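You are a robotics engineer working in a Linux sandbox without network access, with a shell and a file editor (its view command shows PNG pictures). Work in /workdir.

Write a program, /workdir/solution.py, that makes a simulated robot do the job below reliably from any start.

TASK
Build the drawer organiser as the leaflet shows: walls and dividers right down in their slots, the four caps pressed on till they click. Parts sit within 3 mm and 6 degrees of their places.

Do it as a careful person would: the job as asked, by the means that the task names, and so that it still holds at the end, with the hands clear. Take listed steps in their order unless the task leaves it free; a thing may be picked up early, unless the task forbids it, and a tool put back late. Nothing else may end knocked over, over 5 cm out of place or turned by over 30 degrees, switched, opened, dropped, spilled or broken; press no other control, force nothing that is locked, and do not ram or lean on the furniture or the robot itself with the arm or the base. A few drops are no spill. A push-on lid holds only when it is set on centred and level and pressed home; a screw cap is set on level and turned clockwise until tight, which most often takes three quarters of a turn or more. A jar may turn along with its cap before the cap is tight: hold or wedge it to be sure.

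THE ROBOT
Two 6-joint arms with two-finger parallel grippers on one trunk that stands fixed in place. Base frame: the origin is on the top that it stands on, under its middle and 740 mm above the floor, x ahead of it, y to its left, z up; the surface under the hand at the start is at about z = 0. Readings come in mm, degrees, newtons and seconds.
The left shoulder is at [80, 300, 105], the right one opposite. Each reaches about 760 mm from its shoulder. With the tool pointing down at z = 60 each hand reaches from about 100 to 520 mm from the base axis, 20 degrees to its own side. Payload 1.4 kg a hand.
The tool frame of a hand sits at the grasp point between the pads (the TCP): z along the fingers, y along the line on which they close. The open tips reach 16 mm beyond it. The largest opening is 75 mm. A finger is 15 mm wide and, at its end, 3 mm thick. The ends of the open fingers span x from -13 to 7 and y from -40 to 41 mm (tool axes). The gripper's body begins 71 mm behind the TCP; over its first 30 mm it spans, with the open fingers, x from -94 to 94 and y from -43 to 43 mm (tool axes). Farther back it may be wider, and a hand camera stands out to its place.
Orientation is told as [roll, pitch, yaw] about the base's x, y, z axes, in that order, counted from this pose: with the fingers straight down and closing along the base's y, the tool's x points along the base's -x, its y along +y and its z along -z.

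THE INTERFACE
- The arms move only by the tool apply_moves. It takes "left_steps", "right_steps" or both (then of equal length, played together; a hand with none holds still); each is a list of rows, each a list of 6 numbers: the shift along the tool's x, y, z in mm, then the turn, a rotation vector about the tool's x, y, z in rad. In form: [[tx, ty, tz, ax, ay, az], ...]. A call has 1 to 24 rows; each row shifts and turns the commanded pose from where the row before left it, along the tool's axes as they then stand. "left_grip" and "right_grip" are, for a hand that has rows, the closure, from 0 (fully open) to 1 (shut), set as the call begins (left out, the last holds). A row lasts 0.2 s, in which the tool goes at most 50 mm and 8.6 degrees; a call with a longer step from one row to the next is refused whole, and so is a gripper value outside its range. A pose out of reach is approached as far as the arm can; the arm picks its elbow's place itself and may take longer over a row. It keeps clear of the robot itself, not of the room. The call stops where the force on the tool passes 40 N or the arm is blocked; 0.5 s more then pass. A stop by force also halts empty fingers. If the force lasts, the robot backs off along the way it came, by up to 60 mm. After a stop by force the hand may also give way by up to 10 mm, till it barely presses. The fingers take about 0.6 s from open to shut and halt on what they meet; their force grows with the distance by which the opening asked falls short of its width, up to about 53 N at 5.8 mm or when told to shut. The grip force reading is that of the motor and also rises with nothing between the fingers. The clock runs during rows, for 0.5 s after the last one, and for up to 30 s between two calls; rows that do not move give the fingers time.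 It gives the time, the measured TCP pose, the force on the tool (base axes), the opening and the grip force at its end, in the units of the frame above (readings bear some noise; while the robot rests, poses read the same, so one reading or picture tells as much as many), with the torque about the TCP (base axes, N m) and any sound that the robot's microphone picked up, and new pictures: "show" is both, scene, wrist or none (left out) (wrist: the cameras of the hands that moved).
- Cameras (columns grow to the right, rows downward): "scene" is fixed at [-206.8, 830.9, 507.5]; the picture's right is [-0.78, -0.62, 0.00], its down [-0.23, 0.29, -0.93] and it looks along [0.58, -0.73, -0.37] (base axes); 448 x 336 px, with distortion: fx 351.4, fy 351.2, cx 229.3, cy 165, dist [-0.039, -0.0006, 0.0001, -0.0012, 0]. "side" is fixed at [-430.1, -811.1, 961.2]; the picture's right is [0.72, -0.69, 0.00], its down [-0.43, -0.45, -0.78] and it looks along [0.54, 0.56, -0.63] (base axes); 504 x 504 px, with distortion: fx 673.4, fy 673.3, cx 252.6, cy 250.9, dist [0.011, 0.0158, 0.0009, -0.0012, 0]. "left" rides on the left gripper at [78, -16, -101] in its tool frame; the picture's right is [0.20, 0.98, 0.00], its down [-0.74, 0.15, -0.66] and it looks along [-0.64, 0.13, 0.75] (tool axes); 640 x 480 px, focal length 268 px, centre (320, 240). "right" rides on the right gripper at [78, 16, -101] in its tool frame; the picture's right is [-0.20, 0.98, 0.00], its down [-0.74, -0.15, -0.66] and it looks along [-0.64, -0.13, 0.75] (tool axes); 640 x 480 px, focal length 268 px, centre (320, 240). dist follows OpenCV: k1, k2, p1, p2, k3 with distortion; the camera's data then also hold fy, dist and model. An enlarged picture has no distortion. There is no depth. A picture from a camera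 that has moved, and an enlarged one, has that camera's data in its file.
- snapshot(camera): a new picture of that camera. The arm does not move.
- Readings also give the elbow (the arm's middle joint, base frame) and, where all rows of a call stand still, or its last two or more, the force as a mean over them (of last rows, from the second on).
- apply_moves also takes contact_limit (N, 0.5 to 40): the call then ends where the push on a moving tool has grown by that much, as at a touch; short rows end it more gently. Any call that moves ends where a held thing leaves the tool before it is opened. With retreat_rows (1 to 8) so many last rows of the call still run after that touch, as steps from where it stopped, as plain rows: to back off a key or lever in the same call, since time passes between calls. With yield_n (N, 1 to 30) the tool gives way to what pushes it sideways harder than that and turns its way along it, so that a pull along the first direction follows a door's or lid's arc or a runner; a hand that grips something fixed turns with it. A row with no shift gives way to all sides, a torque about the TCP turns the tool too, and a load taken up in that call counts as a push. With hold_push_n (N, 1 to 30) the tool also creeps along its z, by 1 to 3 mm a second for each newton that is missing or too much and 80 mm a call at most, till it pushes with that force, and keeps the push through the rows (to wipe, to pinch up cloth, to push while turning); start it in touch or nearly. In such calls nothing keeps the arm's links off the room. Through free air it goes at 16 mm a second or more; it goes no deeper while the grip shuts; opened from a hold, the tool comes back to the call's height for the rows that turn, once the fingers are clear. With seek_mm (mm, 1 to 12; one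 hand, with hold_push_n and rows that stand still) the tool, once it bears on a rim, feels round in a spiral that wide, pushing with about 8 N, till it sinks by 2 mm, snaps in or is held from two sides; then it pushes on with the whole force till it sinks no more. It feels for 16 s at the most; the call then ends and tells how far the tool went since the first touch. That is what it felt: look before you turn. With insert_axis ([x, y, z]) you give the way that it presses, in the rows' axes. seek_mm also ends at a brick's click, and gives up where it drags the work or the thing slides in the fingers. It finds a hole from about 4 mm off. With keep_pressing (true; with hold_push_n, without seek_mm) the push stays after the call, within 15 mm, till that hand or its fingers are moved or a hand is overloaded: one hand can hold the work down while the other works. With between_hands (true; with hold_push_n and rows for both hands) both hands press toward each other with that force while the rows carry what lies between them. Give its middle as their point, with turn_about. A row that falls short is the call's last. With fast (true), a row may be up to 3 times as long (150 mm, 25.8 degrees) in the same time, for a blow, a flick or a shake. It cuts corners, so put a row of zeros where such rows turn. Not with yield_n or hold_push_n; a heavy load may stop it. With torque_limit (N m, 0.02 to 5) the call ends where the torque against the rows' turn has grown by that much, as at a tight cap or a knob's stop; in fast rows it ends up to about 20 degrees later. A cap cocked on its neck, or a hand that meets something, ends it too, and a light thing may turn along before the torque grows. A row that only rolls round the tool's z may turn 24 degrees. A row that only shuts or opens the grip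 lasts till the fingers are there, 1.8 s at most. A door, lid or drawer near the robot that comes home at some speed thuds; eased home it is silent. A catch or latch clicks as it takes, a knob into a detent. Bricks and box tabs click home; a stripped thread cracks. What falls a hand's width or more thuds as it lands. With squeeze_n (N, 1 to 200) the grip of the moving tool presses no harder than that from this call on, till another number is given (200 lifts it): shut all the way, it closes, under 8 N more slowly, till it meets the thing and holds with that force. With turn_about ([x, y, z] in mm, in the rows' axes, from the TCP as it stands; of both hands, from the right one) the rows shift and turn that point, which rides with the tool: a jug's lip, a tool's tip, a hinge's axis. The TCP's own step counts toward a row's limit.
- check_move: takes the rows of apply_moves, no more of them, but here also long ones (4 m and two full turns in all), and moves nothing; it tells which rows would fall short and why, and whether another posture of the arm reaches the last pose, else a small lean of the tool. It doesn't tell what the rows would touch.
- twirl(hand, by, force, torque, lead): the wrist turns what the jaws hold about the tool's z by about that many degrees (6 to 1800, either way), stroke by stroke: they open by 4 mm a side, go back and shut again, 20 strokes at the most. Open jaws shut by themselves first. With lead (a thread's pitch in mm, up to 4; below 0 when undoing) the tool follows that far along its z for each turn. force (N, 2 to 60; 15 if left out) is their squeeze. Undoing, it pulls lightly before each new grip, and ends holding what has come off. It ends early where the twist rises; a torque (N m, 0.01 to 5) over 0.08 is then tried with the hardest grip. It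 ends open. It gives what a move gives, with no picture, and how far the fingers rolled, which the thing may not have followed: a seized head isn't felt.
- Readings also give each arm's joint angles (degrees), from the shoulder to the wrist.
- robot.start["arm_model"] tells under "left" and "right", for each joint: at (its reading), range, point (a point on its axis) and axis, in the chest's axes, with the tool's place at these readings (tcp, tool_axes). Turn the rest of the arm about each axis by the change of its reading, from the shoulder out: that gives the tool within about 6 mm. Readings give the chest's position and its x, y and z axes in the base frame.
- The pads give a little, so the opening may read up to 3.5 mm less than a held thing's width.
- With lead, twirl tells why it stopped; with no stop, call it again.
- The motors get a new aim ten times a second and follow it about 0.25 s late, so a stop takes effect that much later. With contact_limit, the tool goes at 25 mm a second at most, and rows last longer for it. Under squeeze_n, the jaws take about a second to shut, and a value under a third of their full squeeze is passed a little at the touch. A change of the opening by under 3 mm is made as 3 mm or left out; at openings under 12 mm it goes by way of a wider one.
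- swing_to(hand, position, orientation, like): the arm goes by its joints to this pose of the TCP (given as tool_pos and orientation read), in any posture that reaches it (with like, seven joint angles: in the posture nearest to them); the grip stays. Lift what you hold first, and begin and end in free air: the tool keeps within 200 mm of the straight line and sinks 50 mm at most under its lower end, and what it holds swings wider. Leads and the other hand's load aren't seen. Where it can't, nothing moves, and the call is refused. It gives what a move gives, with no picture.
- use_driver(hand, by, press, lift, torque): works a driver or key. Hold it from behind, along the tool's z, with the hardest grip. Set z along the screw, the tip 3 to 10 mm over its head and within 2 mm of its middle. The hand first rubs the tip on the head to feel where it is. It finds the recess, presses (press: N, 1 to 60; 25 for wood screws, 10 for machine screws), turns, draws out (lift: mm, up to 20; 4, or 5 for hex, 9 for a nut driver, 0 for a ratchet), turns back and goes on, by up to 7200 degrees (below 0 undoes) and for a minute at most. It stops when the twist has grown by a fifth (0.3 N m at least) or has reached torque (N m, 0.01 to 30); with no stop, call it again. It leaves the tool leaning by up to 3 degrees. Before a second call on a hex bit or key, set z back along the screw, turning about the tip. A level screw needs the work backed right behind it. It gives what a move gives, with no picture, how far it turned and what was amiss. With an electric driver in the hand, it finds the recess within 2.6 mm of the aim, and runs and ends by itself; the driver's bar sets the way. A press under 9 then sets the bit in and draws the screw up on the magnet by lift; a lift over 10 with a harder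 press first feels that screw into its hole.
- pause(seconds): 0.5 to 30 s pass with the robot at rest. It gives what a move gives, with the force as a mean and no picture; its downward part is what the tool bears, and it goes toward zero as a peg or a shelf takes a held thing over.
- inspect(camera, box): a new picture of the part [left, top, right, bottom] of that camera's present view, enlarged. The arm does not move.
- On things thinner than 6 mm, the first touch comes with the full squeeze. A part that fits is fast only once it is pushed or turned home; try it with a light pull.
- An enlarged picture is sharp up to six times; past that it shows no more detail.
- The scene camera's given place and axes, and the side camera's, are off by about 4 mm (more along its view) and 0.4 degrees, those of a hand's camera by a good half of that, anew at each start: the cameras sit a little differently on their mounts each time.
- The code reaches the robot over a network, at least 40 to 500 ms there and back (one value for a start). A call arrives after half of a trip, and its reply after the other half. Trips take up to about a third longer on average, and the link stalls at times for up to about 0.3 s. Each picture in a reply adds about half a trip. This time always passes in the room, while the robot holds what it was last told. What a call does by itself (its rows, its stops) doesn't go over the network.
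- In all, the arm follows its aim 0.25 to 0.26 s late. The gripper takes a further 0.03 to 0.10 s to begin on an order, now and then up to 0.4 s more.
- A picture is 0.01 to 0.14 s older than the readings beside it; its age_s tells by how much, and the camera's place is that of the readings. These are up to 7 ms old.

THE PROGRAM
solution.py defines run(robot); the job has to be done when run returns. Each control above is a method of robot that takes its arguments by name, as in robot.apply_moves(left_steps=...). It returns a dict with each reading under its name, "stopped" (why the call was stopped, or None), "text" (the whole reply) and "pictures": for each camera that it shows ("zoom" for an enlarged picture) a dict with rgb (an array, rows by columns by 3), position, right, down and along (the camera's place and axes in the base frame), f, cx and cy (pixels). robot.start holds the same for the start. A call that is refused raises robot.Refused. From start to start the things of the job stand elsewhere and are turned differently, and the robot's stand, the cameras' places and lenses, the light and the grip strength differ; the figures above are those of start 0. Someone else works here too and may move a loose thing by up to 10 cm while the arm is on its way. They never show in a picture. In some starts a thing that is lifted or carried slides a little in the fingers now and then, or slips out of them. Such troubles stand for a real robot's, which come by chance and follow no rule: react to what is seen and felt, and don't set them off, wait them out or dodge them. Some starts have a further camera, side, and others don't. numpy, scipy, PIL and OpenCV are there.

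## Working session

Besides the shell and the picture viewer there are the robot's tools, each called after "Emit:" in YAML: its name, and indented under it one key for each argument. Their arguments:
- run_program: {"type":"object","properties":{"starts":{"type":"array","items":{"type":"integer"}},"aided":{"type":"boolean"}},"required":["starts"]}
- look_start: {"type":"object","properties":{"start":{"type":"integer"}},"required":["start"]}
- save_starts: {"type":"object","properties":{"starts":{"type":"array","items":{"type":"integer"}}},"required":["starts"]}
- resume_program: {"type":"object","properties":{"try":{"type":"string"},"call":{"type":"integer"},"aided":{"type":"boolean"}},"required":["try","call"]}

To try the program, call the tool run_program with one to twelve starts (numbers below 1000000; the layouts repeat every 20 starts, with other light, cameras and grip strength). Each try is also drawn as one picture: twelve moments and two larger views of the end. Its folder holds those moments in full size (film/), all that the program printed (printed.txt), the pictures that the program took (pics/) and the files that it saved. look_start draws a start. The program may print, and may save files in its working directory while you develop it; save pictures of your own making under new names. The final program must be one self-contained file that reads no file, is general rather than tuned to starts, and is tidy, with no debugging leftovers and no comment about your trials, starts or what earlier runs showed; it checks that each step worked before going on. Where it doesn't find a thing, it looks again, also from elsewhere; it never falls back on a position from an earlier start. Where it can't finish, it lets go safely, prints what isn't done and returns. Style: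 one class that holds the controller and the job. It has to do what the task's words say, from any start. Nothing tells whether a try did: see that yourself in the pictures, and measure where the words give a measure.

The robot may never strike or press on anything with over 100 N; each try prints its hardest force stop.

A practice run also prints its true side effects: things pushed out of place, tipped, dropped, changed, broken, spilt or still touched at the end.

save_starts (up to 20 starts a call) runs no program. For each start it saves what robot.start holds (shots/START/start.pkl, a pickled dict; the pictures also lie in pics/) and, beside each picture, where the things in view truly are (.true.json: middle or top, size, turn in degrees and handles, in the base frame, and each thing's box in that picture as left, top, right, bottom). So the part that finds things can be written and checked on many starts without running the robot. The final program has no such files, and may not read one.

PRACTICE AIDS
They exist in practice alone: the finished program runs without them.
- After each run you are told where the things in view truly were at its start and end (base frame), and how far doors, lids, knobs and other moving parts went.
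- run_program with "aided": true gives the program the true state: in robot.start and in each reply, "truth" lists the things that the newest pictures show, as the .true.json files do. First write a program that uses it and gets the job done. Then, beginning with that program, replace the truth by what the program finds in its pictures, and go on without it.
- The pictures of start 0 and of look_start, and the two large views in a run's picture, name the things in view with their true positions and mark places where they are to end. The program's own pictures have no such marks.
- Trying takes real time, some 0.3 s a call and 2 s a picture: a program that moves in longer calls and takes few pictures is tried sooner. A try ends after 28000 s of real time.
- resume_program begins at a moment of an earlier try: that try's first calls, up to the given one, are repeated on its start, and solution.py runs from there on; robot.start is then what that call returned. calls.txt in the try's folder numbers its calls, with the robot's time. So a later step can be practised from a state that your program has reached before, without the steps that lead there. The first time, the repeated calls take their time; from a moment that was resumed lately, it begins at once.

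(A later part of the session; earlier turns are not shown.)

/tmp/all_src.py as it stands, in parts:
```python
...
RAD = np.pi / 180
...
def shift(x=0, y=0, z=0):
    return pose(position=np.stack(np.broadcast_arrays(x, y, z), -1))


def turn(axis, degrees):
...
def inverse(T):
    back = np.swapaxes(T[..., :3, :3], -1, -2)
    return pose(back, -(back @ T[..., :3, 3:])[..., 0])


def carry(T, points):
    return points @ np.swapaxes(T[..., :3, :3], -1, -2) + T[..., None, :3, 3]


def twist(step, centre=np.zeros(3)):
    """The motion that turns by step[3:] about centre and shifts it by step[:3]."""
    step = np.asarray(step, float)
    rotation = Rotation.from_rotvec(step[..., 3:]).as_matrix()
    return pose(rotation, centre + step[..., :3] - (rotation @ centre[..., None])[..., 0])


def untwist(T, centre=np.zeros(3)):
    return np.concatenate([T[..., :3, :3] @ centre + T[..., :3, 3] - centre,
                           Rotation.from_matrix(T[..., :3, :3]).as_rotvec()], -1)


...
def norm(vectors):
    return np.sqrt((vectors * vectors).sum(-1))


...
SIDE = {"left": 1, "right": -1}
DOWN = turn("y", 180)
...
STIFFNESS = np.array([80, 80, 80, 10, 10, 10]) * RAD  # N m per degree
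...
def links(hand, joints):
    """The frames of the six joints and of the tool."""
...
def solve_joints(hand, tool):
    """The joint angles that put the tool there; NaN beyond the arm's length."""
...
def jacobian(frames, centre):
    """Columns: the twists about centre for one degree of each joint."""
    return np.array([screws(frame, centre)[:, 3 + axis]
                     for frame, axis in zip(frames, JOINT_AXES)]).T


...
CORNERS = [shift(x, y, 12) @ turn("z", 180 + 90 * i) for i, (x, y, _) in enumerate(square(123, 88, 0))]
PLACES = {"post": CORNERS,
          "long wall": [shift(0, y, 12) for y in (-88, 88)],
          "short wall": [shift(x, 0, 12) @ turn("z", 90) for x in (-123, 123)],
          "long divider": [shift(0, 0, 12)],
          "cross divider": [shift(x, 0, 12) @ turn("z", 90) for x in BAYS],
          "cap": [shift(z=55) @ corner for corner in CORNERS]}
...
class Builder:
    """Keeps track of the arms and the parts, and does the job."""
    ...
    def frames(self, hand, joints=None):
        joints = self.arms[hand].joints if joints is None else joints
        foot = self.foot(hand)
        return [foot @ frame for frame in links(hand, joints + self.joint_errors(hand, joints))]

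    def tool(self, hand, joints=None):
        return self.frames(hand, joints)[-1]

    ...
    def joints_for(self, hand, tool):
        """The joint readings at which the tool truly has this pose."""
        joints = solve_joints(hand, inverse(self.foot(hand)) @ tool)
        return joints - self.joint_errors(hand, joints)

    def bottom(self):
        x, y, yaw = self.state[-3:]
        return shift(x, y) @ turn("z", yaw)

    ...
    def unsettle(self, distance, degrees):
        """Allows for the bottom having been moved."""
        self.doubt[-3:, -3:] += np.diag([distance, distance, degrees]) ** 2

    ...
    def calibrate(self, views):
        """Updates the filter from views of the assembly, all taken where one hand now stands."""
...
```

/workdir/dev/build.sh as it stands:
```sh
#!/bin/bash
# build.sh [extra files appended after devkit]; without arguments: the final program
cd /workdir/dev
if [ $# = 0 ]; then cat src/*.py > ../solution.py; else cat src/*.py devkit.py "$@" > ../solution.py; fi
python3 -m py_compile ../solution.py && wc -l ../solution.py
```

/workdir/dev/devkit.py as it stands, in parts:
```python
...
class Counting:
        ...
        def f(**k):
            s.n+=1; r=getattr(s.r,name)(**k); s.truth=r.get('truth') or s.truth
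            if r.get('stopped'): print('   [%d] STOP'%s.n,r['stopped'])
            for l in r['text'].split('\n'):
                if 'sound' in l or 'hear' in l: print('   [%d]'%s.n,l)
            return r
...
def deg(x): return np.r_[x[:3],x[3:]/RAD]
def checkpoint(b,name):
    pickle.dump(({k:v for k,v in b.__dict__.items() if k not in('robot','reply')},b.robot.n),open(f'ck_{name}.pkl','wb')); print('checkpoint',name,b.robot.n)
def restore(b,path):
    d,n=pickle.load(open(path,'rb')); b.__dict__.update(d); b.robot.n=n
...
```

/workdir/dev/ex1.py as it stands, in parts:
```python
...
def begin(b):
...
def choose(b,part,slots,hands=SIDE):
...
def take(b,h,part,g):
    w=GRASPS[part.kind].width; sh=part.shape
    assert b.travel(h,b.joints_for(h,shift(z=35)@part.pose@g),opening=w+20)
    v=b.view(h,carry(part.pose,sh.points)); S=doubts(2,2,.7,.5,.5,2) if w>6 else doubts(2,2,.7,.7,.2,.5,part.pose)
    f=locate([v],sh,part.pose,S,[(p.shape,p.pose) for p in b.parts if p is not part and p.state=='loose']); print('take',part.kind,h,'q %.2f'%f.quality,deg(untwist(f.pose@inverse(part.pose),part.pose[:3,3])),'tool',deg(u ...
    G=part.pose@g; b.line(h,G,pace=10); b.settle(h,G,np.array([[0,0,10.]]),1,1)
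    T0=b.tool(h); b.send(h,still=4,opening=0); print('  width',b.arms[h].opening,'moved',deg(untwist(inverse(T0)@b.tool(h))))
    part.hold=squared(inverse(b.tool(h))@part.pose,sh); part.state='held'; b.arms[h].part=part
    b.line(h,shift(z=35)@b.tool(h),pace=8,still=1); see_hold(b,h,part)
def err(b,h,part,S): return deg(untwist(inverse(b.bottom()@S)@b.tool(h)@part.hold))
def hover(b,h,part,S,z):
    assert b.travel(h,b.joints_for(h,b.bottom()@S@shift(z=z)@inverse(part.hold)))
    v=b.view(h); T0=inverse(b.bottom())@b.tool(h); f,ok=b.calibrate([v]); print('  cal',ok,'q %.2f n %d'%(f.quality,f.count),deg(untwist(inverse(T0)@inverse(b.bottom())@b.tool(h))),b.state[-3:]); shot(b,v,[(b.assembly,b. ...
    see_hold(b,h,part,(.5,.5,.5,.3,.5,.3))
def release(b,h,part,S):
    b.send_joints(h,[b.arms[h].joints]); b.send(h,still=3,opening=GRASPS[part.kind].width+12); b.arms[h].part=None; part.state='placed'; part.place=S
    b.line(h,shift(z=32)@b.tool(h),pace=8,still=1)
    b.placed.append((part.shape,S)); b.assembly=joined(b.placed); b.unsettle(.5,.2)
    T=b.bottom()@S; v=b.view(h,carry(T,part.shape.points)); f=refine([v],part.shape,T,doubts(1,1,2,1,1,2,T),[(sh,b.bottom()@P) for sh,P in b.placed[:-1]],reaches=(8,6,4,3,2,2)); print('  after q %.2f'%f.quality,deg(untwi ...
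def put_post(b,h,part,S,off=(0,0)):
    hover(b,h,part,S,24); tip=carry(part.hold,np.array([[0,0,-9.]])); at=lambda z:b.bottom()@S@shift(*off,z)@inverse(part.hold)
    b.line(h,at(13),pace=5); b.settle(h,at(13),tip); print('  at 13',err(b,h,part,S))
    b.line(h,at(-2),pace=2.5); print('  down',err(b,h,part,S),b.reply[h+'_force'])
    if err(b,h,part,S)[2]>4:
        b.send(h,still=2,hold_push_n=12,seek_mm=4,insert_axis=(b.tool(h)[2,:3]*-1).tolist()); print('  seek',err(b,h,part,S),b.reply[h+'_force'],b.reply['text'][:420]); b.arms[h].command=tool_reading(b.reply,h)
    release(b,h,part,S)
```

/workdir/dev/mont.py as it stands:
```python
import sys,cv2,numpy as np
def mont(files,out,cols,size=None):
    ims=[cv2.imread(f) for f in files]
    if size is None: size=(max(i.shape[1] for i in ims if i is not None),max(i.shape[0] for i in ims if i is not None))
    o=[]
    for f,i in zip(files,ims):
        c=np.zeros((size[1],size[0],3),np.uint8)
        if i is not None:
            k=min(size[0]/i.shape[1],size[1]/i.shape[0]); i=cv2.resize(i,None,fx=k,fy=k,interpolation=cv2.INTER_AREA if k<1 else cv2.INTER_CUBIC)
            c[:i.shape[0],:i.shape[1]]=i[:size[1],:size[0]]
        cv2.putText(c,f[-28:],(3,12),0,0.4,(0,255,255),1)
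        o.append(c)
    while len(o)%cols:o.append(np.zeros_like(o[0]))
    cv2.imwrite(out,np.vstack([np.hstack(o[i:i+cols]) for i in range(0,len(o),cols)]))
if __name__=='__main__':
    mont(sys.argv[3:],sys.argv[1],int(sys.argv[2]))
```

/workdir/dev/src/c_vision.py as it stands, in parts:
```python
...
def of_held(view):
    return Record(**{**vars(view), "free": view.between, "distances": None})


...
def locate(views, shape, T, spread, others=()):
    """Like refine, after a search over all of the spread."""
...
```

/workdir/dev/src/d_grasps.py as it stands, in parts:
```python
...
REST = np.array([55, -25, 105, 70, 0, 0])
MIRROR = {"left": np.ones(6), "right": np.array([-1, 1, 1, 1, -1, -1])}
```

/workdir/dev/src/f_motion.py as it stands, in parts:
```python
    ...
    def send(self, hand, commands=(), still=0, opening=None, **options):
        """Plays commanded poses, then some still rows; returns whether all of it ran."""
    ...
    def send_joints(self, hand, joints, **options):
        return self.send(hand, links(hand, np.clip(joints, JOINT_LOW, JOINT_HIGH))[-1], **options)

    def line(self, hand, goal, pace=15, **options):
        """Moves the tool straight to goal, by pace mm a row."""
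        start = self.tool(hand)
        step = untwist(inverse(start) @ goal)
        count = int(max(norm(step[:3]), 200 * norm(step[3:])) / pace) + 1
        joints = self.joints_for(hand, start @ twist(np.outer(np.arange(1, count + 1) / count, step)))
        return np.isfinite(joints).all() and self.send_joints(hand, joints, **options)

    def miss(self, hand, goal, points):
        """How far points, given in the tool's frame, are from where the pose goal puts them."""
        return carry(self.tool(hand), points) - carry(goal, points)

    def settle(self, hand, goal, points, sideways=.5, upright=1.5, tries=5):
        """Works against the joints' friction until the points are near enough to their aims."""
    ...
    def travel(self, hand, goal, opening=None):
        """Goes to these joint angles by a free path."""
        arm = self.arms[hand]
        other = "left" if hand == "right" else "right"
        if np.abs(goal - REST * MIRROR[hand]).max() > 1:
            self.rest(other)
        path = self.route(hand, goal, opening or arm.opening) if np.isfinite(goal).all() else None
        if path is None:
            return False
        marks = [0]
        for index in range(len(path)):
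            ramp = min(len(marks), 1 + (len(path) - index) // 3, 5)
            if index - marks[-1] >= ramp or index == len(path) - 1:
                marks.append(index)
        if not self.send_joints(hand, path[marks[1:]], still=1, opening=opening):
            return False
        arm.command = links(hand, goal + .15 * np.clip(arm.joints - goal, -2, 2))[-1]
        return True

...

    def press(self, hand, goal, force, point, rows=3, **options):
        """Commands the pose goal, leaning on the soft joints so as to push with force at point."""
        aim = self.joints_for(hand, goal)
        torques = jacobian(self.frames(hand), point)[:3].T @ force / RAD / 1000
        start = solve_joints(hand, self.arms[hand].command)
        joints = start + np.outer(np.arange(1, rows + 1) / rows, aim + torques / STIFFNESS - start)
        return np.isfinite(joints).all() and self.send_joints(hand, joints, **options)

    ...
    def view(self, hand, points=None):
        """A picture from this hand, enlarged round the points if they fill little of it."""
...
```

View /workdir/dev/m.png

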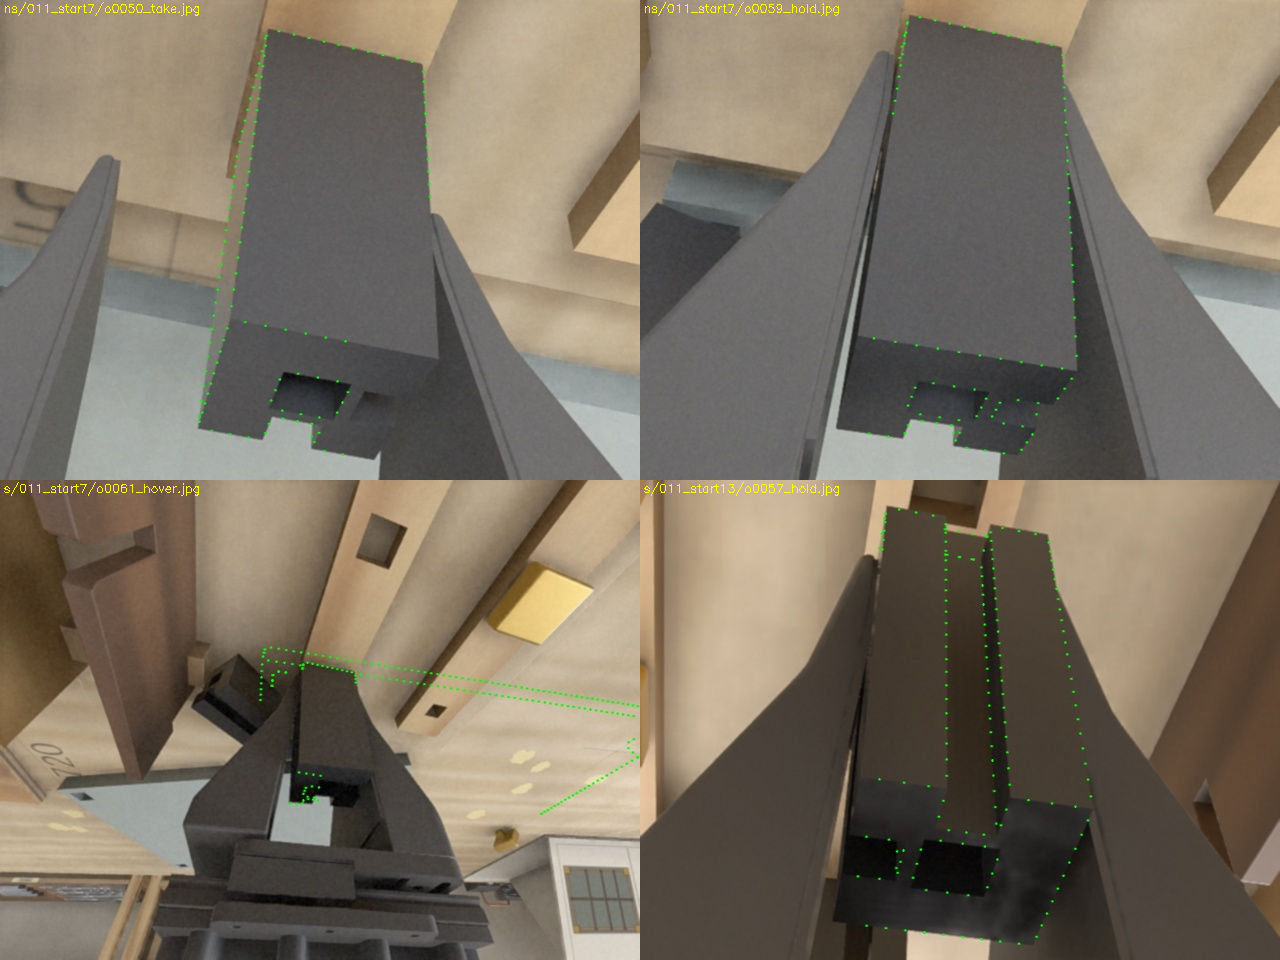

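```bash
cd /workdir; sed -n 48,72p runs/011_start13/calls.txt | tr '\n' ';'; ls runs/011_start13/film; python3 dev/mont.py dev/m.png 2 runs/011_start13/o0050_take.jpg runs/011_start13/o0060_hover.jpg runs/011_start13/o0069_after.jpg runs/011_start13/o0072_take.jpg
```

```text
48 117.2 s apply_moves;49 122.0 s apply_moves;50 122.3 s inspect;51 124.3 s apply_moves;52 125.3 s apply_moves;53 126.3 s apply_moves;54 127.3 s apply_moves;55 129.1 s apply_moves;56 131.1 s apply_moves;57 131.4 s inspect;58 137.4 s apply_moves;59 142.4 s apply_moves;60 142.8 s snapshot;61 143.3 s inspect;62 145.0 s apply_moves;63 146.0 s apply_moves;64 148.0 s apply_moves;65 165.2 s apply_moves;66 166.3 s apply_moves;67 167.9 s apply_moves;68 169.7 s apply_moves;69 170.1 s inspect;70 176.0 s apply_moves;71 181.2 s apply_moves;72 181.6 s inspect;00_0s.png
01_19s.png
02_36s.png
03_55s.png
04_72s.png
05_87s.png
06_109s.png
07_124s.png
08_142s.png
09_176s.png
10_197s.png
11_213s.png
```

View /workdir/dev/m.png

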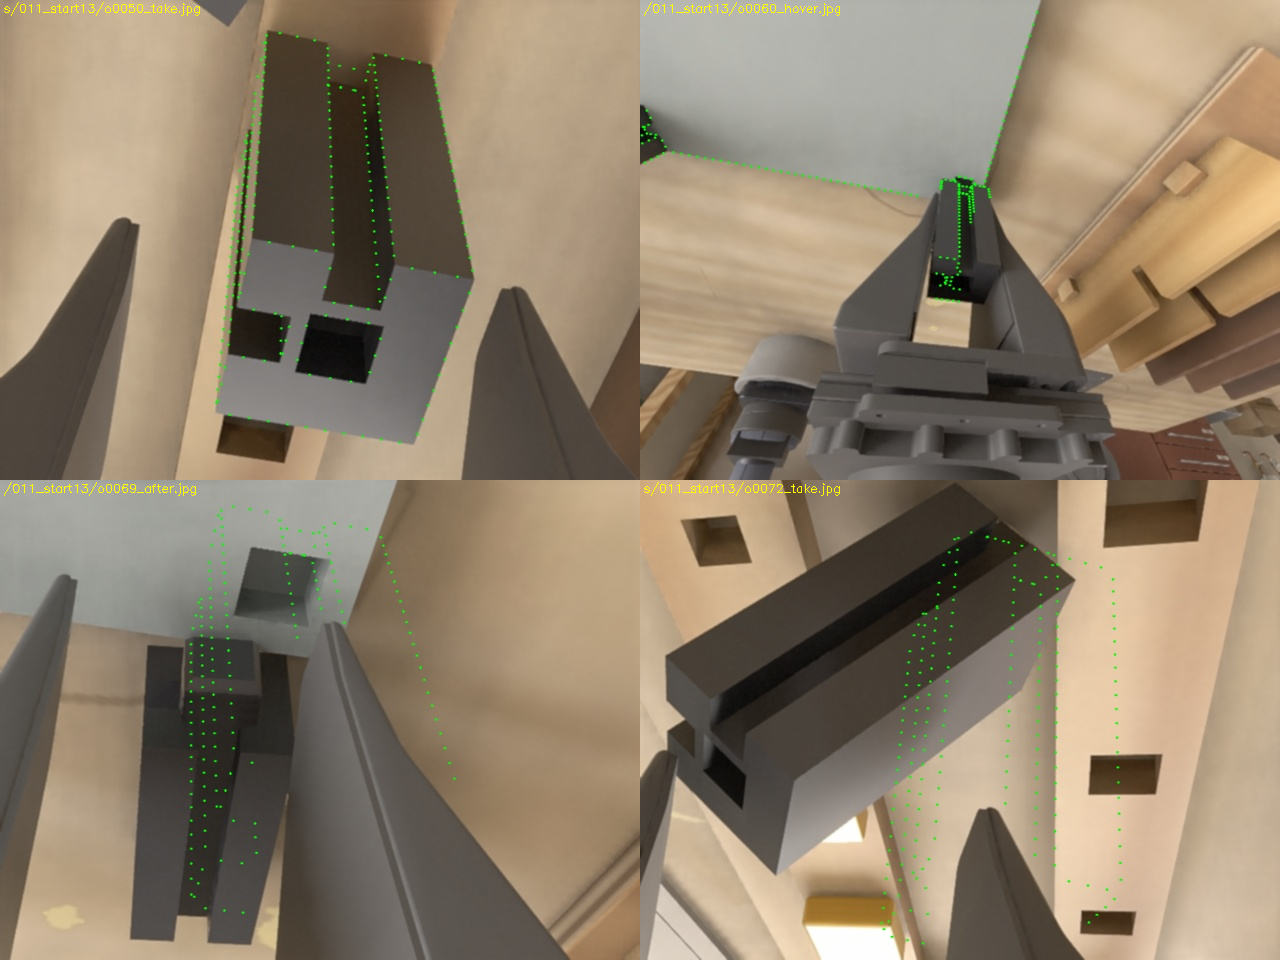

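```bash
cd /workdir/dev; export OMP_NUM_THREADS=1 OPENBLAS_NUM_THREADS=1
cat > ex2run.py <<'EOF'
def run(robot):
    b=Builder(Counting(robot)); b.state[-3]=1500; log=[]
    for h,P in (('left',(330,130,150)),('right',(420,-60,150))):
        q0=solve_joints(h,shift(*P)@turn('z',-40*SIDE[h])@DOWN); arm=b.arms[h]
        b.send_joints(h,[arm.joints+[0,-12,0,0,0,0],q0+[0,-5,0,0,0,0],q0])
        def go(tag,J,**k):
            b.send_joints(h,J,**k); d=arm.joints-q0; log.append((h,tag,d)); print(h[0],tag,d)
        for s in (1,-1,1,-1):
            go('slow%+d'%s,q0+s*np.array([2,2,1.5,1,.6,.3,0])[:,None])
        for s in (1,-1):
            go('fast%+d'%s,q0+s*np.array([4,4,0])[:,None])
        for A in (.5,.8,1.2,1.8):
            for s in (1,-1):
                go('const %.1f last%+d'%(A,s),q0+np.r_[-2*s,-2*s,-s,0,0,A*s*np.array([1,-1,1,-1,1,-1,1]),0][:,None])
        for A in (1.2,1.8):
            for s in (1,-1):
                go('decay %.1f %+d'%(A,s),q0+np.r_[-2*s,-2*s,0,A*s*np.linspace(1,.2,10)*(-1.)**np.arange(10),0][:,None])
        b.robot.pause(seconds=3); b.send(h,still=1); print('   after pause',arm.joints-q0)
        b.send_joints(h,[q0+[0,-12,0,0,0,0],REST*MIRROR[h]])
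    pickle.dump(log,open('log.pkl','wb'))
EOF
./build.sh ex2run.py
```

```text
941 ../solution.py
```

Emit:
run_program:
  starts: [7]

```text
start 7: the program crashed; ended at 71 s after 22 calls; force stops 0; side effects: none; picture: runs/012_start7/film.png
truly, at the start (base frame, mm): organiser bottom middle [440.0, 56.0, 6.0], turned 89.0 degrees; corner post middle [405.0, 448.0, 41.0], turned -90.0 degrees; corner post middle [405.0, 386.0, 41.0], turned -90.0 degrees; corner post middle [405.0, 324.0, 41.0], turned -90.0 degrees; corner post middle [405.0, 262.0, 41.0], turned -90.0 degrees; long organiser wall middle [248.0, 355.0, 37.0], turned -90.0 degrees; short organiser wall middle [333.0, -158.0, 37.0], turned 12.0 degrees; long organiser wall middle [294.0, 355.0, 37.0], turned -90.0 degrees; short organiser wall middle [343.0, -205.0, 37.0], turned 12.0 degrees; long divider middle [340.0, 355.0, 37.0], turned -90.0 degrees; cross divider middle [352.0, -252.0, 37.0], turned 12.0 degrees; cross divider middle [362.0, -299.0, 37.0], turned 12.0 degrees; cross divider middle [372.0, -346.0, 37.0], turned 12.0 degrees; post cap middle [451.0, 465.0, 18.0], turned 60.0 degrees; post cap middle [500.0, 370.0, 18.0], turned -62.0 degrees; post cap middle [470.0, 324.0, 19.0], turned -90.0 degrees
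truly, at the end (base frame, mm): organiser bottom middle [440.0, 56.0, 6.0], turned 89.0 degrees; corner post middle [405.0, 448.0, 41.0], turned -90.0 degrees; corner post middle [405.0, 386.0, 41.0], turned -90.0 degrees; corner post middle [405.0, 324.0, 41.0], turned -90.0 degrees; corner post middle [405.0, 262.0, 41.0], turned -90.0 degrees; long organiser wall middle [248.0, 355.0, 37.0], turned -90.0 degrees; short organiser wall middle [333.0, -158.0, 37.0], turned 12.0 degrees; long organiser wall middle [294.0, 355.0, 37.0], turned -90.0 degrees; short organiser wall middle [343.0, -205.0, 37.0], turned 12.0 degrees; long divider middle [340.0, 355.0, 37.0], turned -90.0 degrees; cross divider middle [352.0, -252.0, 37.0], turned 12.0 degrees; cross divider middle [362.0, -299.0, 37.0], turned 12.0 degrees; cross divider middle [372.0, -346.0, 37.0], turned 12.0 degrees; post cap middle [451.0, 465.0, 18.0], turned 60.0 degrees; post cap middle [500.0, 370.0, 18.0], turned -62.0 degrees; post cap middle [470.0, 324.0, 19.0], turned -90.0 degrees
1 -0.06  0.02]
l const 0.5 last-1 [ 0.14  0.05 -0.   -0.04 -0.1  -0.14]
l const 0.8 last+1 [-0.07  0.08  0.19  0.01  0.13  0.07]
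l const 0.8 last-1 [-0.14  0.04 -0.11 -0.09 -0.32 -0.16]
l const 1.2 last+1 [ 0.02  0.55 -0.28  0.21  0.16  0.28]
l const 1.2 last-1 [-0.09 -0.05  0.11 -0.42 -0.35 -0.21]
l const 1.8 last+1 [0.23 0.47 0.16 0.27 0.01 0.07]
l const 1.8 last-1 [ 0.05 -0.35  0.09 -0.22 -0.26 -0.45]
l decay 1.2 +1 [-0.03  0.26 -0.21  0.06 -0.09 -0.07]
l decay 1.2 -1 [ 0.06  0.38 -0.14 -0.03 -0.08  0.04]
l decay 1.8 +1 [ 0.1   0.28 -0.24 -0.15  0.09 -0.1 ]
l decay 1.8 -1 [ 0.06  0.55 -0.45  0.11 -0.08 -0.06]
   after pause [ 0.01  0.58 -0.42  0.14  0.04 -0.01]
  r = _umath_linalg.det(a, signature=signature)
Traceback (most recent call last):
  File "solution.py", line 926, in run
    b.send_joints(h,[arm.joints+[0,-12,0,0,0,0],q0+[0,-5,0,0,0,0],q0])
    ~~~~~~~~~~~~~^^^^^^^^^^^^^^^^^^^^^^^^^^^^^^^^^^^^^^^^^^^^^^^^^^^^^
  File "solution.py", line 760, in send_joints
    return self.send(hand, links(hand, np.clip(joints, JOINT_LOW, JOINT_HIGH))[-1], **options)
           ~~~~~~~~~^^^^^^^^^^^^^^^^^^^^^^^^^^^^^^^^^^^^^^^^^^^^^^^^^^^^^^^^^^^^^^^^^^^^^^^^^^
  File "solution.py", line 737, in send
    start, step = path[-1], untwist(inverse(path[-1]) @ goal)
                            ~~~~~~~^^^^^^^^^^^^^^^^^^^^^^^^^^
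  File "solution.py", line 59, in untwist
    Rotation.from_matrix(T[..., :3, :3]).as_rotvec()], -1)
    ~~~~~~~~~~~~~~~~~~~~^^^^^^^^^^^^^^^^
  File "scipy/spatial/transform/_rotation.pyx", line 1159, in scipy.spatial.transform._rotation.Rotation.from_matrix
numpy.linalg.LinAlgError: SVD did not converge
```

```bash
cd /workdir; head -20 runs/012_start7/printed.txt; cat runs/012_start7/calls.txt | tr '\n' ';' | sed 's/ s apply_moves//g'
```

```text
l slow+1 [0.25 0.24 0.3  0.13 0.28 0.35]
l slow-1 [-0.16 -0.17 -0.06 -0.23 -0.36 -0.14]
l slow+1 [ 0.1   0.61 -0.01  0.37  0.31  0.2 ]
l slow-1 [-0.4  -0.33  0.09 -0.55 -0.1   0.  ]
l fast+1 [ 0.2   0.2   0.34  0.16  0.08 -0.  ]
l fast-1 [ 0.04 -0.07  0.05  0.07 -0.4  -0.34]
l const 0.5 last+1 [ 0.28  0.14  0.15  0.01 -0.06  0.02]
l const 0.5 last-1 [ 0.14  0.05 -0.   -0.04 -0.1  -0.14]
l const 0.8 last+1 [-0.07  0.08  0.19  0.01  0.13  0.07]
l const 0.8 last-1 [-0.14  0.04 -0.11 -0.09 -0.32 -0.16]
l const 1.2 last+1 [ 0.02  0.55 -0.28  0.21  0.16  0.28]
l const 1.2 last-1 [-0.09 -0.05  0.11 -0.42 -0.35 -0.21]
l const 1.8 last+1 [0.23 0.47 0.16 0.27 0.01 0.07]
l const 1.8 last-1 [ 0.05 -0.35  0.09 -0.22 -0.26 -0.45]
l decay 1.2 +1 [-0.03  0.26 -0.21  0.06 -0.09 -0.07]
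l decay 1.2 -1 [ 0.06  0.38 -0.14 -0.03 -0.08  0.04]
l decay 1.8 +1 [ 0.1   0.28 -0.24 -0.15  0.09 -0.1 ]
l decay 1.8 -1 [ 0.06  0.55 -0.45  0.11 -0.08 -0.06]
   after pause [ 0.01  0.58 -0.42  0.14  0.04 -0.01]
numpy/linalg/_linalg.py:2431: RuntimeWarning: invalid value encountered in det
1 2.5;2 4.6;3 6.7;4 8.9;5 11.0;6 12.8;7 14.6;8 17.9;9 21.3;10 24.6;11 28.0;12 32.5;13 37.1;14 41.6;15 46.2;16 50.0;17 53.7;18 58.2;19 62.8;20 66.5 s pause;21 67.4;22 71.0;
```

```bash
cd /workdir/dev; export OMP_NUM_THREADS=1 OPENBLAS_NUM_THREADS=1
python3 - <<'EOF'
s=open('src/f_motion.py').read()
old=s[s.index("    def press("):s.index("    # ----",s.index("    def press("))]
s=s.replace(old,'''    def press(self, hand, stages, point, **options):
        """Goes through stages of (pose, force, rows), leaning on the soft joints so as to push
        with each force at point, which is given in the tool's frame."""
        path = [solve_joints(hand, self.arms[hand].command)]
        for goal, force, rows in stages:
            aim = self.joints_for(hand, goal)
            levers = jacobian(self.frames(hand, aim), carry(goal, point[None])[0])[:3] / RAD / 1000
            step = aim + levers.T @ force / STIFFNESS - path[-1]
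            path.extend(path[-1] + np.outer(np.arange(1, rows + 1) / rows, step))
        return np.isfinite(path).all() and self.send_joints(hand, path[1:], **options)

''')
s=s.replace('''        arm.command = links(hand, goal + .15 * np.clip(arm.joints - goal, -2, 2))[-1]
''','''        # What the joints miss by beyond their friction is an error in the reckoned command.
        arm.command = links(hand, arm.joints - .85 * np.clip(arm.joints - goal, -.7, .7))[-1]
''')
open('src/f_motion.py','w').write(s)
s=open('ex1.py').read()
s=s.replace("b.settle(h,G,np.array([[0,0,10.]]),1,1)","ok=b.settle(h,G,np.array([[0,0,10.]]),1,1); print('  settled',ok,b.miss(h,G,np.array([[0,0,10.]])))")
s=s.replace("b.send(h,still=4,opening=0)","b.send(h,still=6,opening=0)")
s+='''
UP=np.array([0,0,1.])
def lean_in(b,h,part,S,u,corner,entry,theta=12,back=2,Fz=3,Fl=5,off=(0,0),verbose=True,deep=0):
    W=shift(*off)@b.bottom()@S; uw=W[:3,:3]@u; E=W@shift(z=entry); pivot=carry(E,corner[None])[0]; pt=carry(part.hold,corner[None])[0]
    at=lambda a,bk,dz:shift(*(dz*UP-bk*uw))@twist(np.r_[0,0,0,np.cross(UP,uw)*a*RAD],pivot)@E@inverse(part.hold)
    def say(t):
        if verbose: print('   ',t,(carry(inverse(b.bottom()@S@shift(z=entry))@b.tool(h),pt[None])[0]-corner),err(b,h,part,S)[3:],b.reply[h+'_force'])
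    b.line(h,at(theta,back,5),pace=6); b.settle(h,at(theta,back,4),pt[None],.8,2,3); say('hover')
    st=[(at(theta,back,-1),-Fz*UP,4),(at(theta,0,-2),Fl*uw-Fz*UP,4),(at(theta/2,0,-2),Fl*uw-Fz*UP,4),(at(0,0,-3),Fl*uw-Fz*UP,4),(at(0,0,-7),-Fz*UP,4)]
    if verbose:
        for s in st: b.press(h,[s],pt); say('st')
    else: b.press(h,st,pt)
    return at,pt
'''
open('ex1.py','w').write(s)
EOF
cat > ex2run.py <<'EOF'
def run(robot):
    b=Builder(Counting(robot)); restore(b,'/workdir/runs/011_start7/ck_begin.pkl'); slots=list(enumerate(CORNERS))
    posts=[p for p in b.parts if p.kind=='post' and p.state=='loose']
    c,part=min(((choose(b,p,slots),p) for p in posts),key=lambda x:x[0][0]); _,h,g,S,i=c
    take(b,h,part,g); hover(b,h,part,S,24); checkpoint(b,'hover')
    def plate():
        b.unsettle(1,.3); v=b.view(h); f,ok=b.calibrate([v]); print('  plate',ok,b.state[-3:])
    for n,off in enumerate([(0,0),(1.5,0),(-1.5,0),(0,1.5),(0,-1.5),(1.5,1.5),(-1.5,-1.5)]):
        u=np.array([1,1,0])/2**.5
        at,pt=lean_in(b,h,part,S,u,np.array([6,6,-9.]),9,off=off,verbose=n<2,back=2.5)
        b.press(h,[(at(0,0,-9),-5*UP,3)],pt); print('off',off,'->',err(b,h,part,S))
        b.send_joints(h,[b.arms[h].joints]); T=b.tool(h); b.line(h,shift(z=14)@T,pace=3); print('  out',err(b,h,part,S),b.reply[h+'_force']); b.line(h,shift(z=24)@T,pace=4); plate()
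    S2=S@shift(25,25); W=b.bottom()@S2; pt=carry(part.hold,np.array([[0,0,-9.]]))[0]; G=W@shift(z=9)@inverse(part.hold)
    b.line(h,shift(z=15)@G); b.press(h,[(G,-8*UP,5)],pt); u=W[:3,0]
    for F in (2,4,6,8,10):
        b.press(h,[(G,-8*UP+F*u,3)],pt); print('drag',F,carry(inverse(W)@b.tool(h),pt[None])[0],b.reply[h+'_force'])
    b.send_joints(h,[b.arms[h].joints]); b.line(h,shift(z=15)@b.tool(h)); plate()
EOF
./build.sh ex1.py ex2run.py
```

```text
1020 ../solution.py
```

Emit:
resume_program:
  try: "011_start7"
  call: 23
  aided: true

```text
start 7: the program ran to its end; ended at 218 s after 94 calls; force stops 0; side effects: insert post2 is still touched; picture: runs/013_start7/film.png
truly, at the start (base frame, mm): organiser bottom middle [440.0, 56.0, 6.0], turned 89.0 degrees; corner post middle [405.0, 448.0, 41.0], turned -90.0 degrees; corner post middle [405.0, 386.0, 41.0], turned -90.0 degrees; corner post middle [405.0, 324.0, 41.0], turned -90.0 degrees; corner post middle [405.0, 262.0, 41.0], turned -90.0 degrees; long organiser wall middle [248.0, 355.0, 37.0], turned -90.0 degrees; short organiser wall middle [333.0, -158.0, 37.0], turned 12.0 degrees; long organiser wall middle [294.0, 355.0, 37.0], turned -90.0 degrees; short organiser wall middle [343.0, -205.0, 37.0], turned 12.0 degrees; long divider middle [340.0, 355.0, 37.0], turned -90.0 degrees; cross divider middle [352.0, -252.0, 37.0], turned 12.0 degrees; cross divider middle [362.0, -299.0, 37.0], turned 12.0 degrees; cross divider middle [372.0, -346.0, 37.0], turned 12.0 degrees; post cap middle [451.0, 465.0, 18.0], turned 60.0 degrees; post cap middle [500.0, 370.0, 18.0], turned -62.0 degrees; post cap middle [470.0, 324.0, 19.0], turned -90.0 degrees
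truly, at the end (base frame, mm): organiser bottom middle [480.0, 23.0, 6.0], turned 83.0 degrees; corner post middle [405.0, 448.0, 41.0], turned -90.0 degrees; corner post middle [405.0, 386.0, 41.0], turned -90.0 degrees; corner post middle [376.0, 104.0, 45.0], turned -94.0 degrees; corner post middle [405.0, 262.0, 41.0], turned -90.0 degrees; long organiser wall middle [248.0, 355.0, 37.0], turned -90.0 degrees; short organiser wall middle [333.0, -158.0, 37.0], turned 12.0 degrees; long organiser wall middle [294.0, 355.0, 37.0], turned -90.0 degrees; short organiser wall middle [343.0, -205.0, 37.0], turned 12.0 degrees; long divider middle [340.0, 355.0, 37.0], turned -90.0 degrees; cross divider middle [352.0, -252.0, 37.0], turned 12.0 degrees; cross divider middle [362.0, -299.0, 37.0], turned 12.0 degrees; cross divider middle [372.0, -346.0, 37.0], turned 12.0 degrees; post cap middle [451.0, 465.0, 18.0], turned 60.0 degrees; post cap middle [500.0, 370.0, 18.0], turned -62.0 degrees; post cap middle [470.0, 324.0, 19.0], turned -90.0 degrees
  -90.61]
  settled True [[ 0.69 -0.07  0.2 ]]
  width 23.2 moved [ 0.03 -0.62  0.99  0.1   0.   -0.12]
  hold q 0.92 n 92 [-0.28  0.42 -0.04  0.13  0.03  0.09] off square [0.42 0.13 0.09]
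  cal True q 0.89 n 195 [-0.19 -0.56 -0.8   0.05  0.05  0.06] [429.92  51.37 -91.61]
  hold q 0.92 n 93 [-0.43 -0.18  0.69  0.03 -0.04  0.04] off square [0.24 0.16 0.14]
checkpoint hover 36
    hover [-1.54 -1.51  4.04] [-8.43  8.56 -0.11] [-0.5, 0.5, 0.0]
    st [-0.59 -1.72 -4.38] [-8.74  8.46 -0.09] [-0.3, -0.1, 1.1]
    st [11.43 12.34 -6.36] [-6.13  6.28 -0.51] [-3.6, 2.9, 1.8]
    st [20.42 21.56 -7.46] [-0.31  0.84 -1.01] [0.1, -1.2, 0.5]
    st [20.31 21.89 -5.27] [ 3.89 -3.76 -1.01] [3.0, -2.4, 0.0]
    st [14.44 15.77 -6.01] [ 2.96 -2.71 -0.76] [2.8, -2.4, 2.3]
off (0, 0) -> [14.25 15.3   1.97  2.95 -2.81 -0.75]
  out [15.87 17.26 12.69  2.93 -2.92 -0.95] [3.2, -0.9, -0.1]
  plate False [429.92  51.37 -91.61]
    hover [-2.02 -0.74  4.57] [-8.52  8.67 -0.08] [2.5, -0.5, 0.4]
    st [-0.38  0.97  0.4 ] [-8.35  8.33  0.07] [1.7, -1.4, 3.3]
    st [14.58 19.47 -0.7 ] [-4.45  5.42 -0.61] [-4.8, 2.2, 4.3]
    st [20.51 21.76 -7.15] [-0.31  0.85 -1.2 ] [2.7, -1.5, 1.4]
    st [20.93 22.21 -5.4 ] [ 3.7  -3.46 -1.22] [3.7, -2.7, 1.9]
    st [15.81 17.99 -6.07] [ 3.14 -2.92 -0.96] [3.7, -3.2, 3.0]
off (1.5, 0) -> [15.84 17.94  1.52  3.13 -3.02 -0.92]
  out [16.69 19.19 12.39  3.13 -3.02 -0.95] [-0.4, -0.6, -0.6]
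  plate False [429.92  51.37 -91.61]
off (-1.5, 0) -> [ 4.46 -2.47 -2.81 -0.36 -0.68 -0.36]
  out [ 5.   -1.9   7.05 -0.67 -0.57 -0.5 ] [0.7, -0.2, -1.4]
  plate False [429.92  51.37 -91.61]
off (0, 1.5) -> [ 2.81 -1.31 -2.88 -0.57 -0.78 -0.36]
  out [ 2.83 -0.75  8.09 -0.86 -0.46 -0.32] [-2.6, 0.2, -1.6]
  plate False [429.92  51.37 -91.61]
off (0, -1.5) -> [ 6.78 -0.95 -3.1  -0.47 -0.87 -0.47]
  out [ 7.14 -0.48  7.24 -0.46 -0.66 -0.61] [0.2, 0.7, -1.2]
  plate False [429.92  51.37 -91.61]
off (1.5, 1.5) -> [ 2.98  1.26 -2.99 -0.38 -0.79 -0.36]
  out [ 3.59  1.26  8.26 -0.68 -0.68 -0.41] [0.0, 0.0, -0.8]
  plate False [429.92  51.37 -91.61]
off (-1.5, -1.5) -> [ 4.61 -3.62 -2.88 -0.76 -0.56 -0.34]
  out [ 4.83 -3.03  8.3  -1.06 -0.35 -0.53] [0.1, 0.2, -0.7]
  plate False [429.92  51.37 -91.61]
drag 2 [  8.35  -6.34 -11.42] [-0.2, 1.1, 0.8]
drag 4 [ 19.64  -3.5  -11.36] [-1.2, 2.8, 2.9]
drag 6 [ 31.88  -1.37 -11.14] [0.4, 1.8, 2.5]
drag 8 [ 44.09  -1.68 -10.72] [0.2, 0.3, 3.8]
drag 10 [ 57.04  -2.59 -10.48] [-0.6, 1.2, 0.9]
  plate False [429.92  51.37 -91.61]
```

```bash
cd /workdir/dev; export OMP_NUM_THREADS=1 OPENBLAS_NUM_THREADS=1
cat >> ex1.py <<'EOF'
def refind(b,h,tag=''):
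    v=b.view(h); old=b.state[-3:].copy(); d0=b.doubt.copy()
    for dd in ((1,.4),(5,2),(20,6)):
        b.doubt=d0.copy(); b.unsettle(*dd); f,ok=b.calibrate([v])
        if ok: break
    print('  plate',ok,'q %.2f'%f.quality,dd,b.state[-3:]-old); return v
EOF
cat > ex2run.py <<'EOF'
def run(robot):
    b=Builder(Counting(robot)); restore(b,'/workdir/runs/013_start7/ck_hover.pkl'); h='left'; part=b.arms[h].part
    S=min(CORNERS,key=lambda S:norm(err(b,h,part,S)[:3]))
    for n,off in enumerate([(0,0),(1.5,0),(-1.5,0),(0,1.5),(0,-1.5),(1.5,1.5),(-1.5,-1.5),(1.5,-1.5),(-1.5,1.5)]):
        u=np.array([1,1,0])/2**.5
        at,pt=lean_in(b,h,part,S,u,np.array([6,6,-9.]),9,off=off,verbose=n<2,back=2.5,Fl=1.3)
        b.press(h,[(at(0,0,-9),-5*UP,3)],pt); print('off',off,'->',err(b,h,part,S))
        b.send_joints(h,[b.arms[h].joints]); T=b.tool(h); b.line(h,shift(z=14)@T,pace=3); print('  out',err(b,h,part,S)); b.line(h,b.bottom()@S@shift(z=24)@inverse(part.hold),pace=4); refind(b,h)
    for n,off in enumerate([(0,0),(1,0),(-1,0),(0,1),(0,-1),(1,1),(-1,-1)]):
        W=b.bottom()@S@shift(*off); at=lambda z:W@shift(z=z)@inverse(part.hold); pt=carry(part.hold,np.array([[0,0,-9.]]))[0]
        b.line(h,at(12),pace=5); b.settle(h,at(12),pt[None]); e=err(b,h,part,S)
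        b.press(h,[(at(7),-2*UP,4),(at(0),-3*UP,4)],pt); print('straight',off,e[:3],'->',err(b,h,part,S))
        b.send_joints(h,[b.arms[h].joints]); T=b.tool(h); b.line(h,shift(z=14)@T,pace=3); b.line(h,b.bottom()@S@shift(z=24)@inverse(part.hold),pace=4); refind(b,h)
EOF
./build.sh ex1.py ex2run.py
```

```text
1022 ../solution.py
```

Emit:
resume_program:
  try: "013_start7"
  call: 36
  aided: true

```text
start 7: the program ran to its end; ended at 309 s after 155 calls; force stops 0; side effects: insert post2 is still touched; picture: runs/014_start7/film.png
truly, at the start (base frame, mm): organiser bottom middle [440.0, 56.0, 6.0], turned 89.0 degrees; corner post middle [405.0, 448.0, 41.0], turned -90.0 degrees; corner post middle [405.0, 386.0, 41.0], turned -90.0 degrees; corner post middle [405.0, 324.0, 41.0], turned -90.0 degrees; corner post middle [405.0, 262.0, 41.0], turned -90.0 degrees; long organiser wall middle [248.0, 355.0, 37.0], turned -90.0 degrees; short organiser wall middle [333.0, -158.0, 37.0], turned 12.0 degrees; long organiser wall middle [294.0, 355.0, 37.0], turned -90.0 degrees; short organiser wall middle [343.0, -205.0, 37.0], turned 12.0 degrees; long divider middle [340.0, 355.0, 37.0], turned -90.0 degrees; cross divider middle [352.0, -252.0, 37.0], turned 12.0 degrees; cross divider middle [362.0, -299.0, 37.0], turned 12.0 degrees; cross divider middle [372.0, -346.0, 37.0], turned 12.0 degrees; post cap middle [451.0, 465.0, 18.0], turned 60.0 degrees; post cap middle [500.0, 370.0, 18.0], turned -62.0 degrees; post cap middle [470.0, 324.0, 19.0], turned -90.0 degrees
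truly, at the end (base frame, mm): organiser bottom middle [441.0, 54.0, 6.0], turned 89.0 degrees; corner post middle [405.0, 448.0, 41.0], turned -90.0 degrees; corner post middle [405.0, 386.0, 41.0], turned -90.0 degrees; corner post middle [356.0, 180.0, 56.0], turned -91.0 degrees; corner post middle [405.0, 262.0, 41.0], turned -90.0 degrees; long organiser wall middle [248.0, 355.0, 37.0], turned -90.0 degrees; short organiser wall middle [333.0, -158.0, 37.0], turned 12.0 degrees; long organiser wall middle [294.0, 355.0, 37.0], turned -90.0 degrees; short organiser wall middle [343.0, -205.0, 37.0], turned 12.0 degrees; long divider middle [340.0, 355.0, 37.0], turned -90.0 degrees; cross divider middle [352.0, -252.0, 37.0], turned 12.0 degrees; cross divider middle [362.0, -299.0, 37.0], turned 12.0 degrees; cross divider middle [372.0, -346.0, 37.0], turned 12.0 degrees; post cap middle [451.0, 465.0, 18.0], turned 60.0 degrees; post cap middle [500.0, 370.0, 18.0], turned -62.0 degrees; post cap middle [470.0, 324.0, 19.0], turned -90.0 degrees
plate True q 0.88 (1, 0.4) [-0.09 -0.11  0.16]
    hover [-2.24 -0.5   3.49] [-8.83  8.45  0.22] [-1.5, 1.4, -0.7]
    st [-0.43  1.35  0.5 ] [-8.46  8.02  0.28] [1.7, -0.8, 4.5]
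    st [ 0.91  3.07 -0.13] [-8.24  8.05 -0.15] [-1.8, 1.2, 3.0]
    st [1.03 3.14 0.1 ] [-4.05  4.88 -0.46] [0.7, -1.2, 5.1]
    st [0.77 3.47 0.07] [ 0.19  0.5  -0.06] [-0.9, -1.0, 5.0]
    st [ 0.45  3.25 -0.22] [ 0.58  0.19 -0.16] [0.7, -0.4, 6.3]
off (1.5, 0) -> [ 0.74  3.    8.42  0.67 -0.02 -0.15]
  out [-0.45  2.72 20.    0.49  0.4  -0.16]
  plate True q 0.90 (1, 0.4) [-0.14 -0.02  0.06]
off (-1.5, 0) -> [ 0.76  0.06  0.69  0.08  0.01 -0.18]
  out [-0.42 -0.19 11.6  -0.31  0.43 -0.32]
  plate True q 0.88 (1, 0.4) [ 0.08 -0.76 -0.15]
off (0, 1.5) -> [ 0.01  0.3   0.58 -0.25 -0.28 -0.22]
  out [-1.08  1.06 11.07 -0.53  0.03 -0.33]
  plate True q 0.90 (1, 0.4) [0.32 0.44 0.08]
off (0, -1.5) -> [ 0.92 -0.09  0.62 -0.42  0.23 -0.09]
  out [-0.88  0.42 14.43 -0.8   0.75 -0.  ]
  plate True q 0.92 (1, 0.4) [ 0.2  -0.46  0.04]
off (1.5, 1.5) -> [-0.48  0.06  0.41 -0.75 -0.37 -0.12]
  out [-1.63 -0.19 12.78 -1.05 -0.05 -0.13]
  plate True q 0.90 (1, 0.4) [ 0.06 -0.6  -0.05]
off (-1.5, -1.5) -> [ 1.65 -0.36  0.76 -0.13  0.03 -0.28]
  out [-0.34  0.04 12.86 -0.52  0.45 -0.19]
  plate True q 0.92 (1, 0.4) [ 0.58 -0.51  0.14]
off (1.5, -1.5) -> [ 2.66  3.62  8.27  0.36 -0.08 -0.32]
  out [-0.68  4.37 22.18 -0.03  0.33 -0.33]
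  plate True q 0.90 (1, 0.4) [-0.01 -0.15  0.03]
off (-1.5, 1.5) -> [ 0.23 -0.53  0.23 -0.14 -0.17 -0.35]
  out [-0.59  0.8  12.35 -0.53  0.25 -0.46]
  plate True q 0.92 (1, 0.4) [ 0.4  -0.03  0.05]
straight (0, 0) [-0.19  0.37 11.05] -> [ 0.07 -0.45  0.66 -0.58  0.07 -0.09]
  plate True q 0.91 (1, 0.4) [-0.37 -0.31 -0.2 ]
straight (1, 0) [ 1.85  0.49 12.14] -> [ 1.73  0.01  8.56 -0.07 -0.15 -0.08]
  plate True q 0.91 (1, 0.4) [-0.05  0.5   0.04]
straight (-1, 0) [-0.91  0.38 12.28] -> [-0.31 -0.27  0.66 -0.45 -0.16 -0.14]
  plate True q 0.92 (1, 0.4) [ 0.18  0.25 -0.06]
straight (0, 1) [-0.4   1.28 11.62] -> [ 0.49 -0.23  0.72 -0.59 -0.05 -0.29]
  plate True q 0.91 (1, 0.4) [-0.08 -0.81 -0.16]
straight (0, -1) [ 0.08 -0.08 11.55] -> [ 0.65 -0.81  0.48 -0.12  0.02 -0.3 ]
  plate True q 0.91 (1, 0.4) [0.31 1.08 0.28]
straight (1, 1) [ 1.17  1.3  11.6 ] -> [ 0.73  0.07  0.88 -0.56  0.12 -0.18]
  plate True q 0.93 (1, 0.4) [-0.36 -0.34 -0.13]
straight (-1, -1) [-1.02 -1.24 11.94] -> [-0.37 -0.03  0.68 -0.13 -0.17 -0.06]
  plate True q 0.93 (1, 0.4) [-0.14  0.27 -0.02]
```

```bash
cd /workdir/dev; export OMP_NUM_THREADS=1 OPENBLAS_NUM_THREADS=1
python3 - <<'EOF'
s=open('ex1.py').read()
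old=s[s.index("def put_post"):s.index("UP=np")]
s=s.replace(old,'''def put_post(b,h,part,S):
    hover(b,h,part,S,24)
    for n in range(6):
        at=lambda z:b.bottom()@S@shift(z=z)@inverse(part.hold); pt=carry(part.hold,np.array([[0,0,-9.]]))[0]
        b.line(h,at(12),pace=5); b.settle(h,at(12),pt[None]); e=err(b,h,part,S)
        b.press(h,[(at(7),-2*UP,4),(at(0),-3*UP,4)],pt); print('  straight',e[:3],'->',err(b,h,part,S))
        if err(b,h,part,S)[2]<3: break
        b.line(h,at(24),pace=4); refind(b,h)
    release(b,h,part,S)
''')
s=s.replace("v=b.view(h); T0=inverse(b.bottom())@b.tool(h); f,ok=b.calibrate([v]); print('  cal',ok,'q %.2f n %d'%(f.quality,f.count),deg(untwist(inverse(T0)@inverse(b.bottom())@b.tool(h))),b.state[-3:]);","v=refind(b,h);")
open('ex1.py','w').write(s)
EOF
cat > ex2run.py <<'EOF'
def run(robot):
    b=Builder(Counting(robot)); begin(b); checkpoint(b,'begin'); slots=list(enumerate(CORNERS))
    for n in range(4):
        posts=[p for p in b.parts if p.kind=='post' and p.state=='loose']
        c,part=min(((choose(b,p,slots),p) for p in posts),key=lambda x:x[0][0]); _,h,g,S,i=c; slots=[s for s in slots if s[0]!=i]
        take(b,h,part,g); put_post(b,h,part,S)
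    checkpoint(b,'posts')
    slots=list(enumerate(PLACES['long wall']))
    c,part=min(((choose(b,p,slots),p) for p in b.parts if p.kind=='long wall'),key=lambda x:x[0][0]); _,h,g,S,i=c
    take(b,h,part,g); hover(b,h,part,S,66); b.S=S; checkpoint(b,'wall')
EOF
./build.sh ex1.py ex2run.py
```

```text
1020 ../solution.py
```

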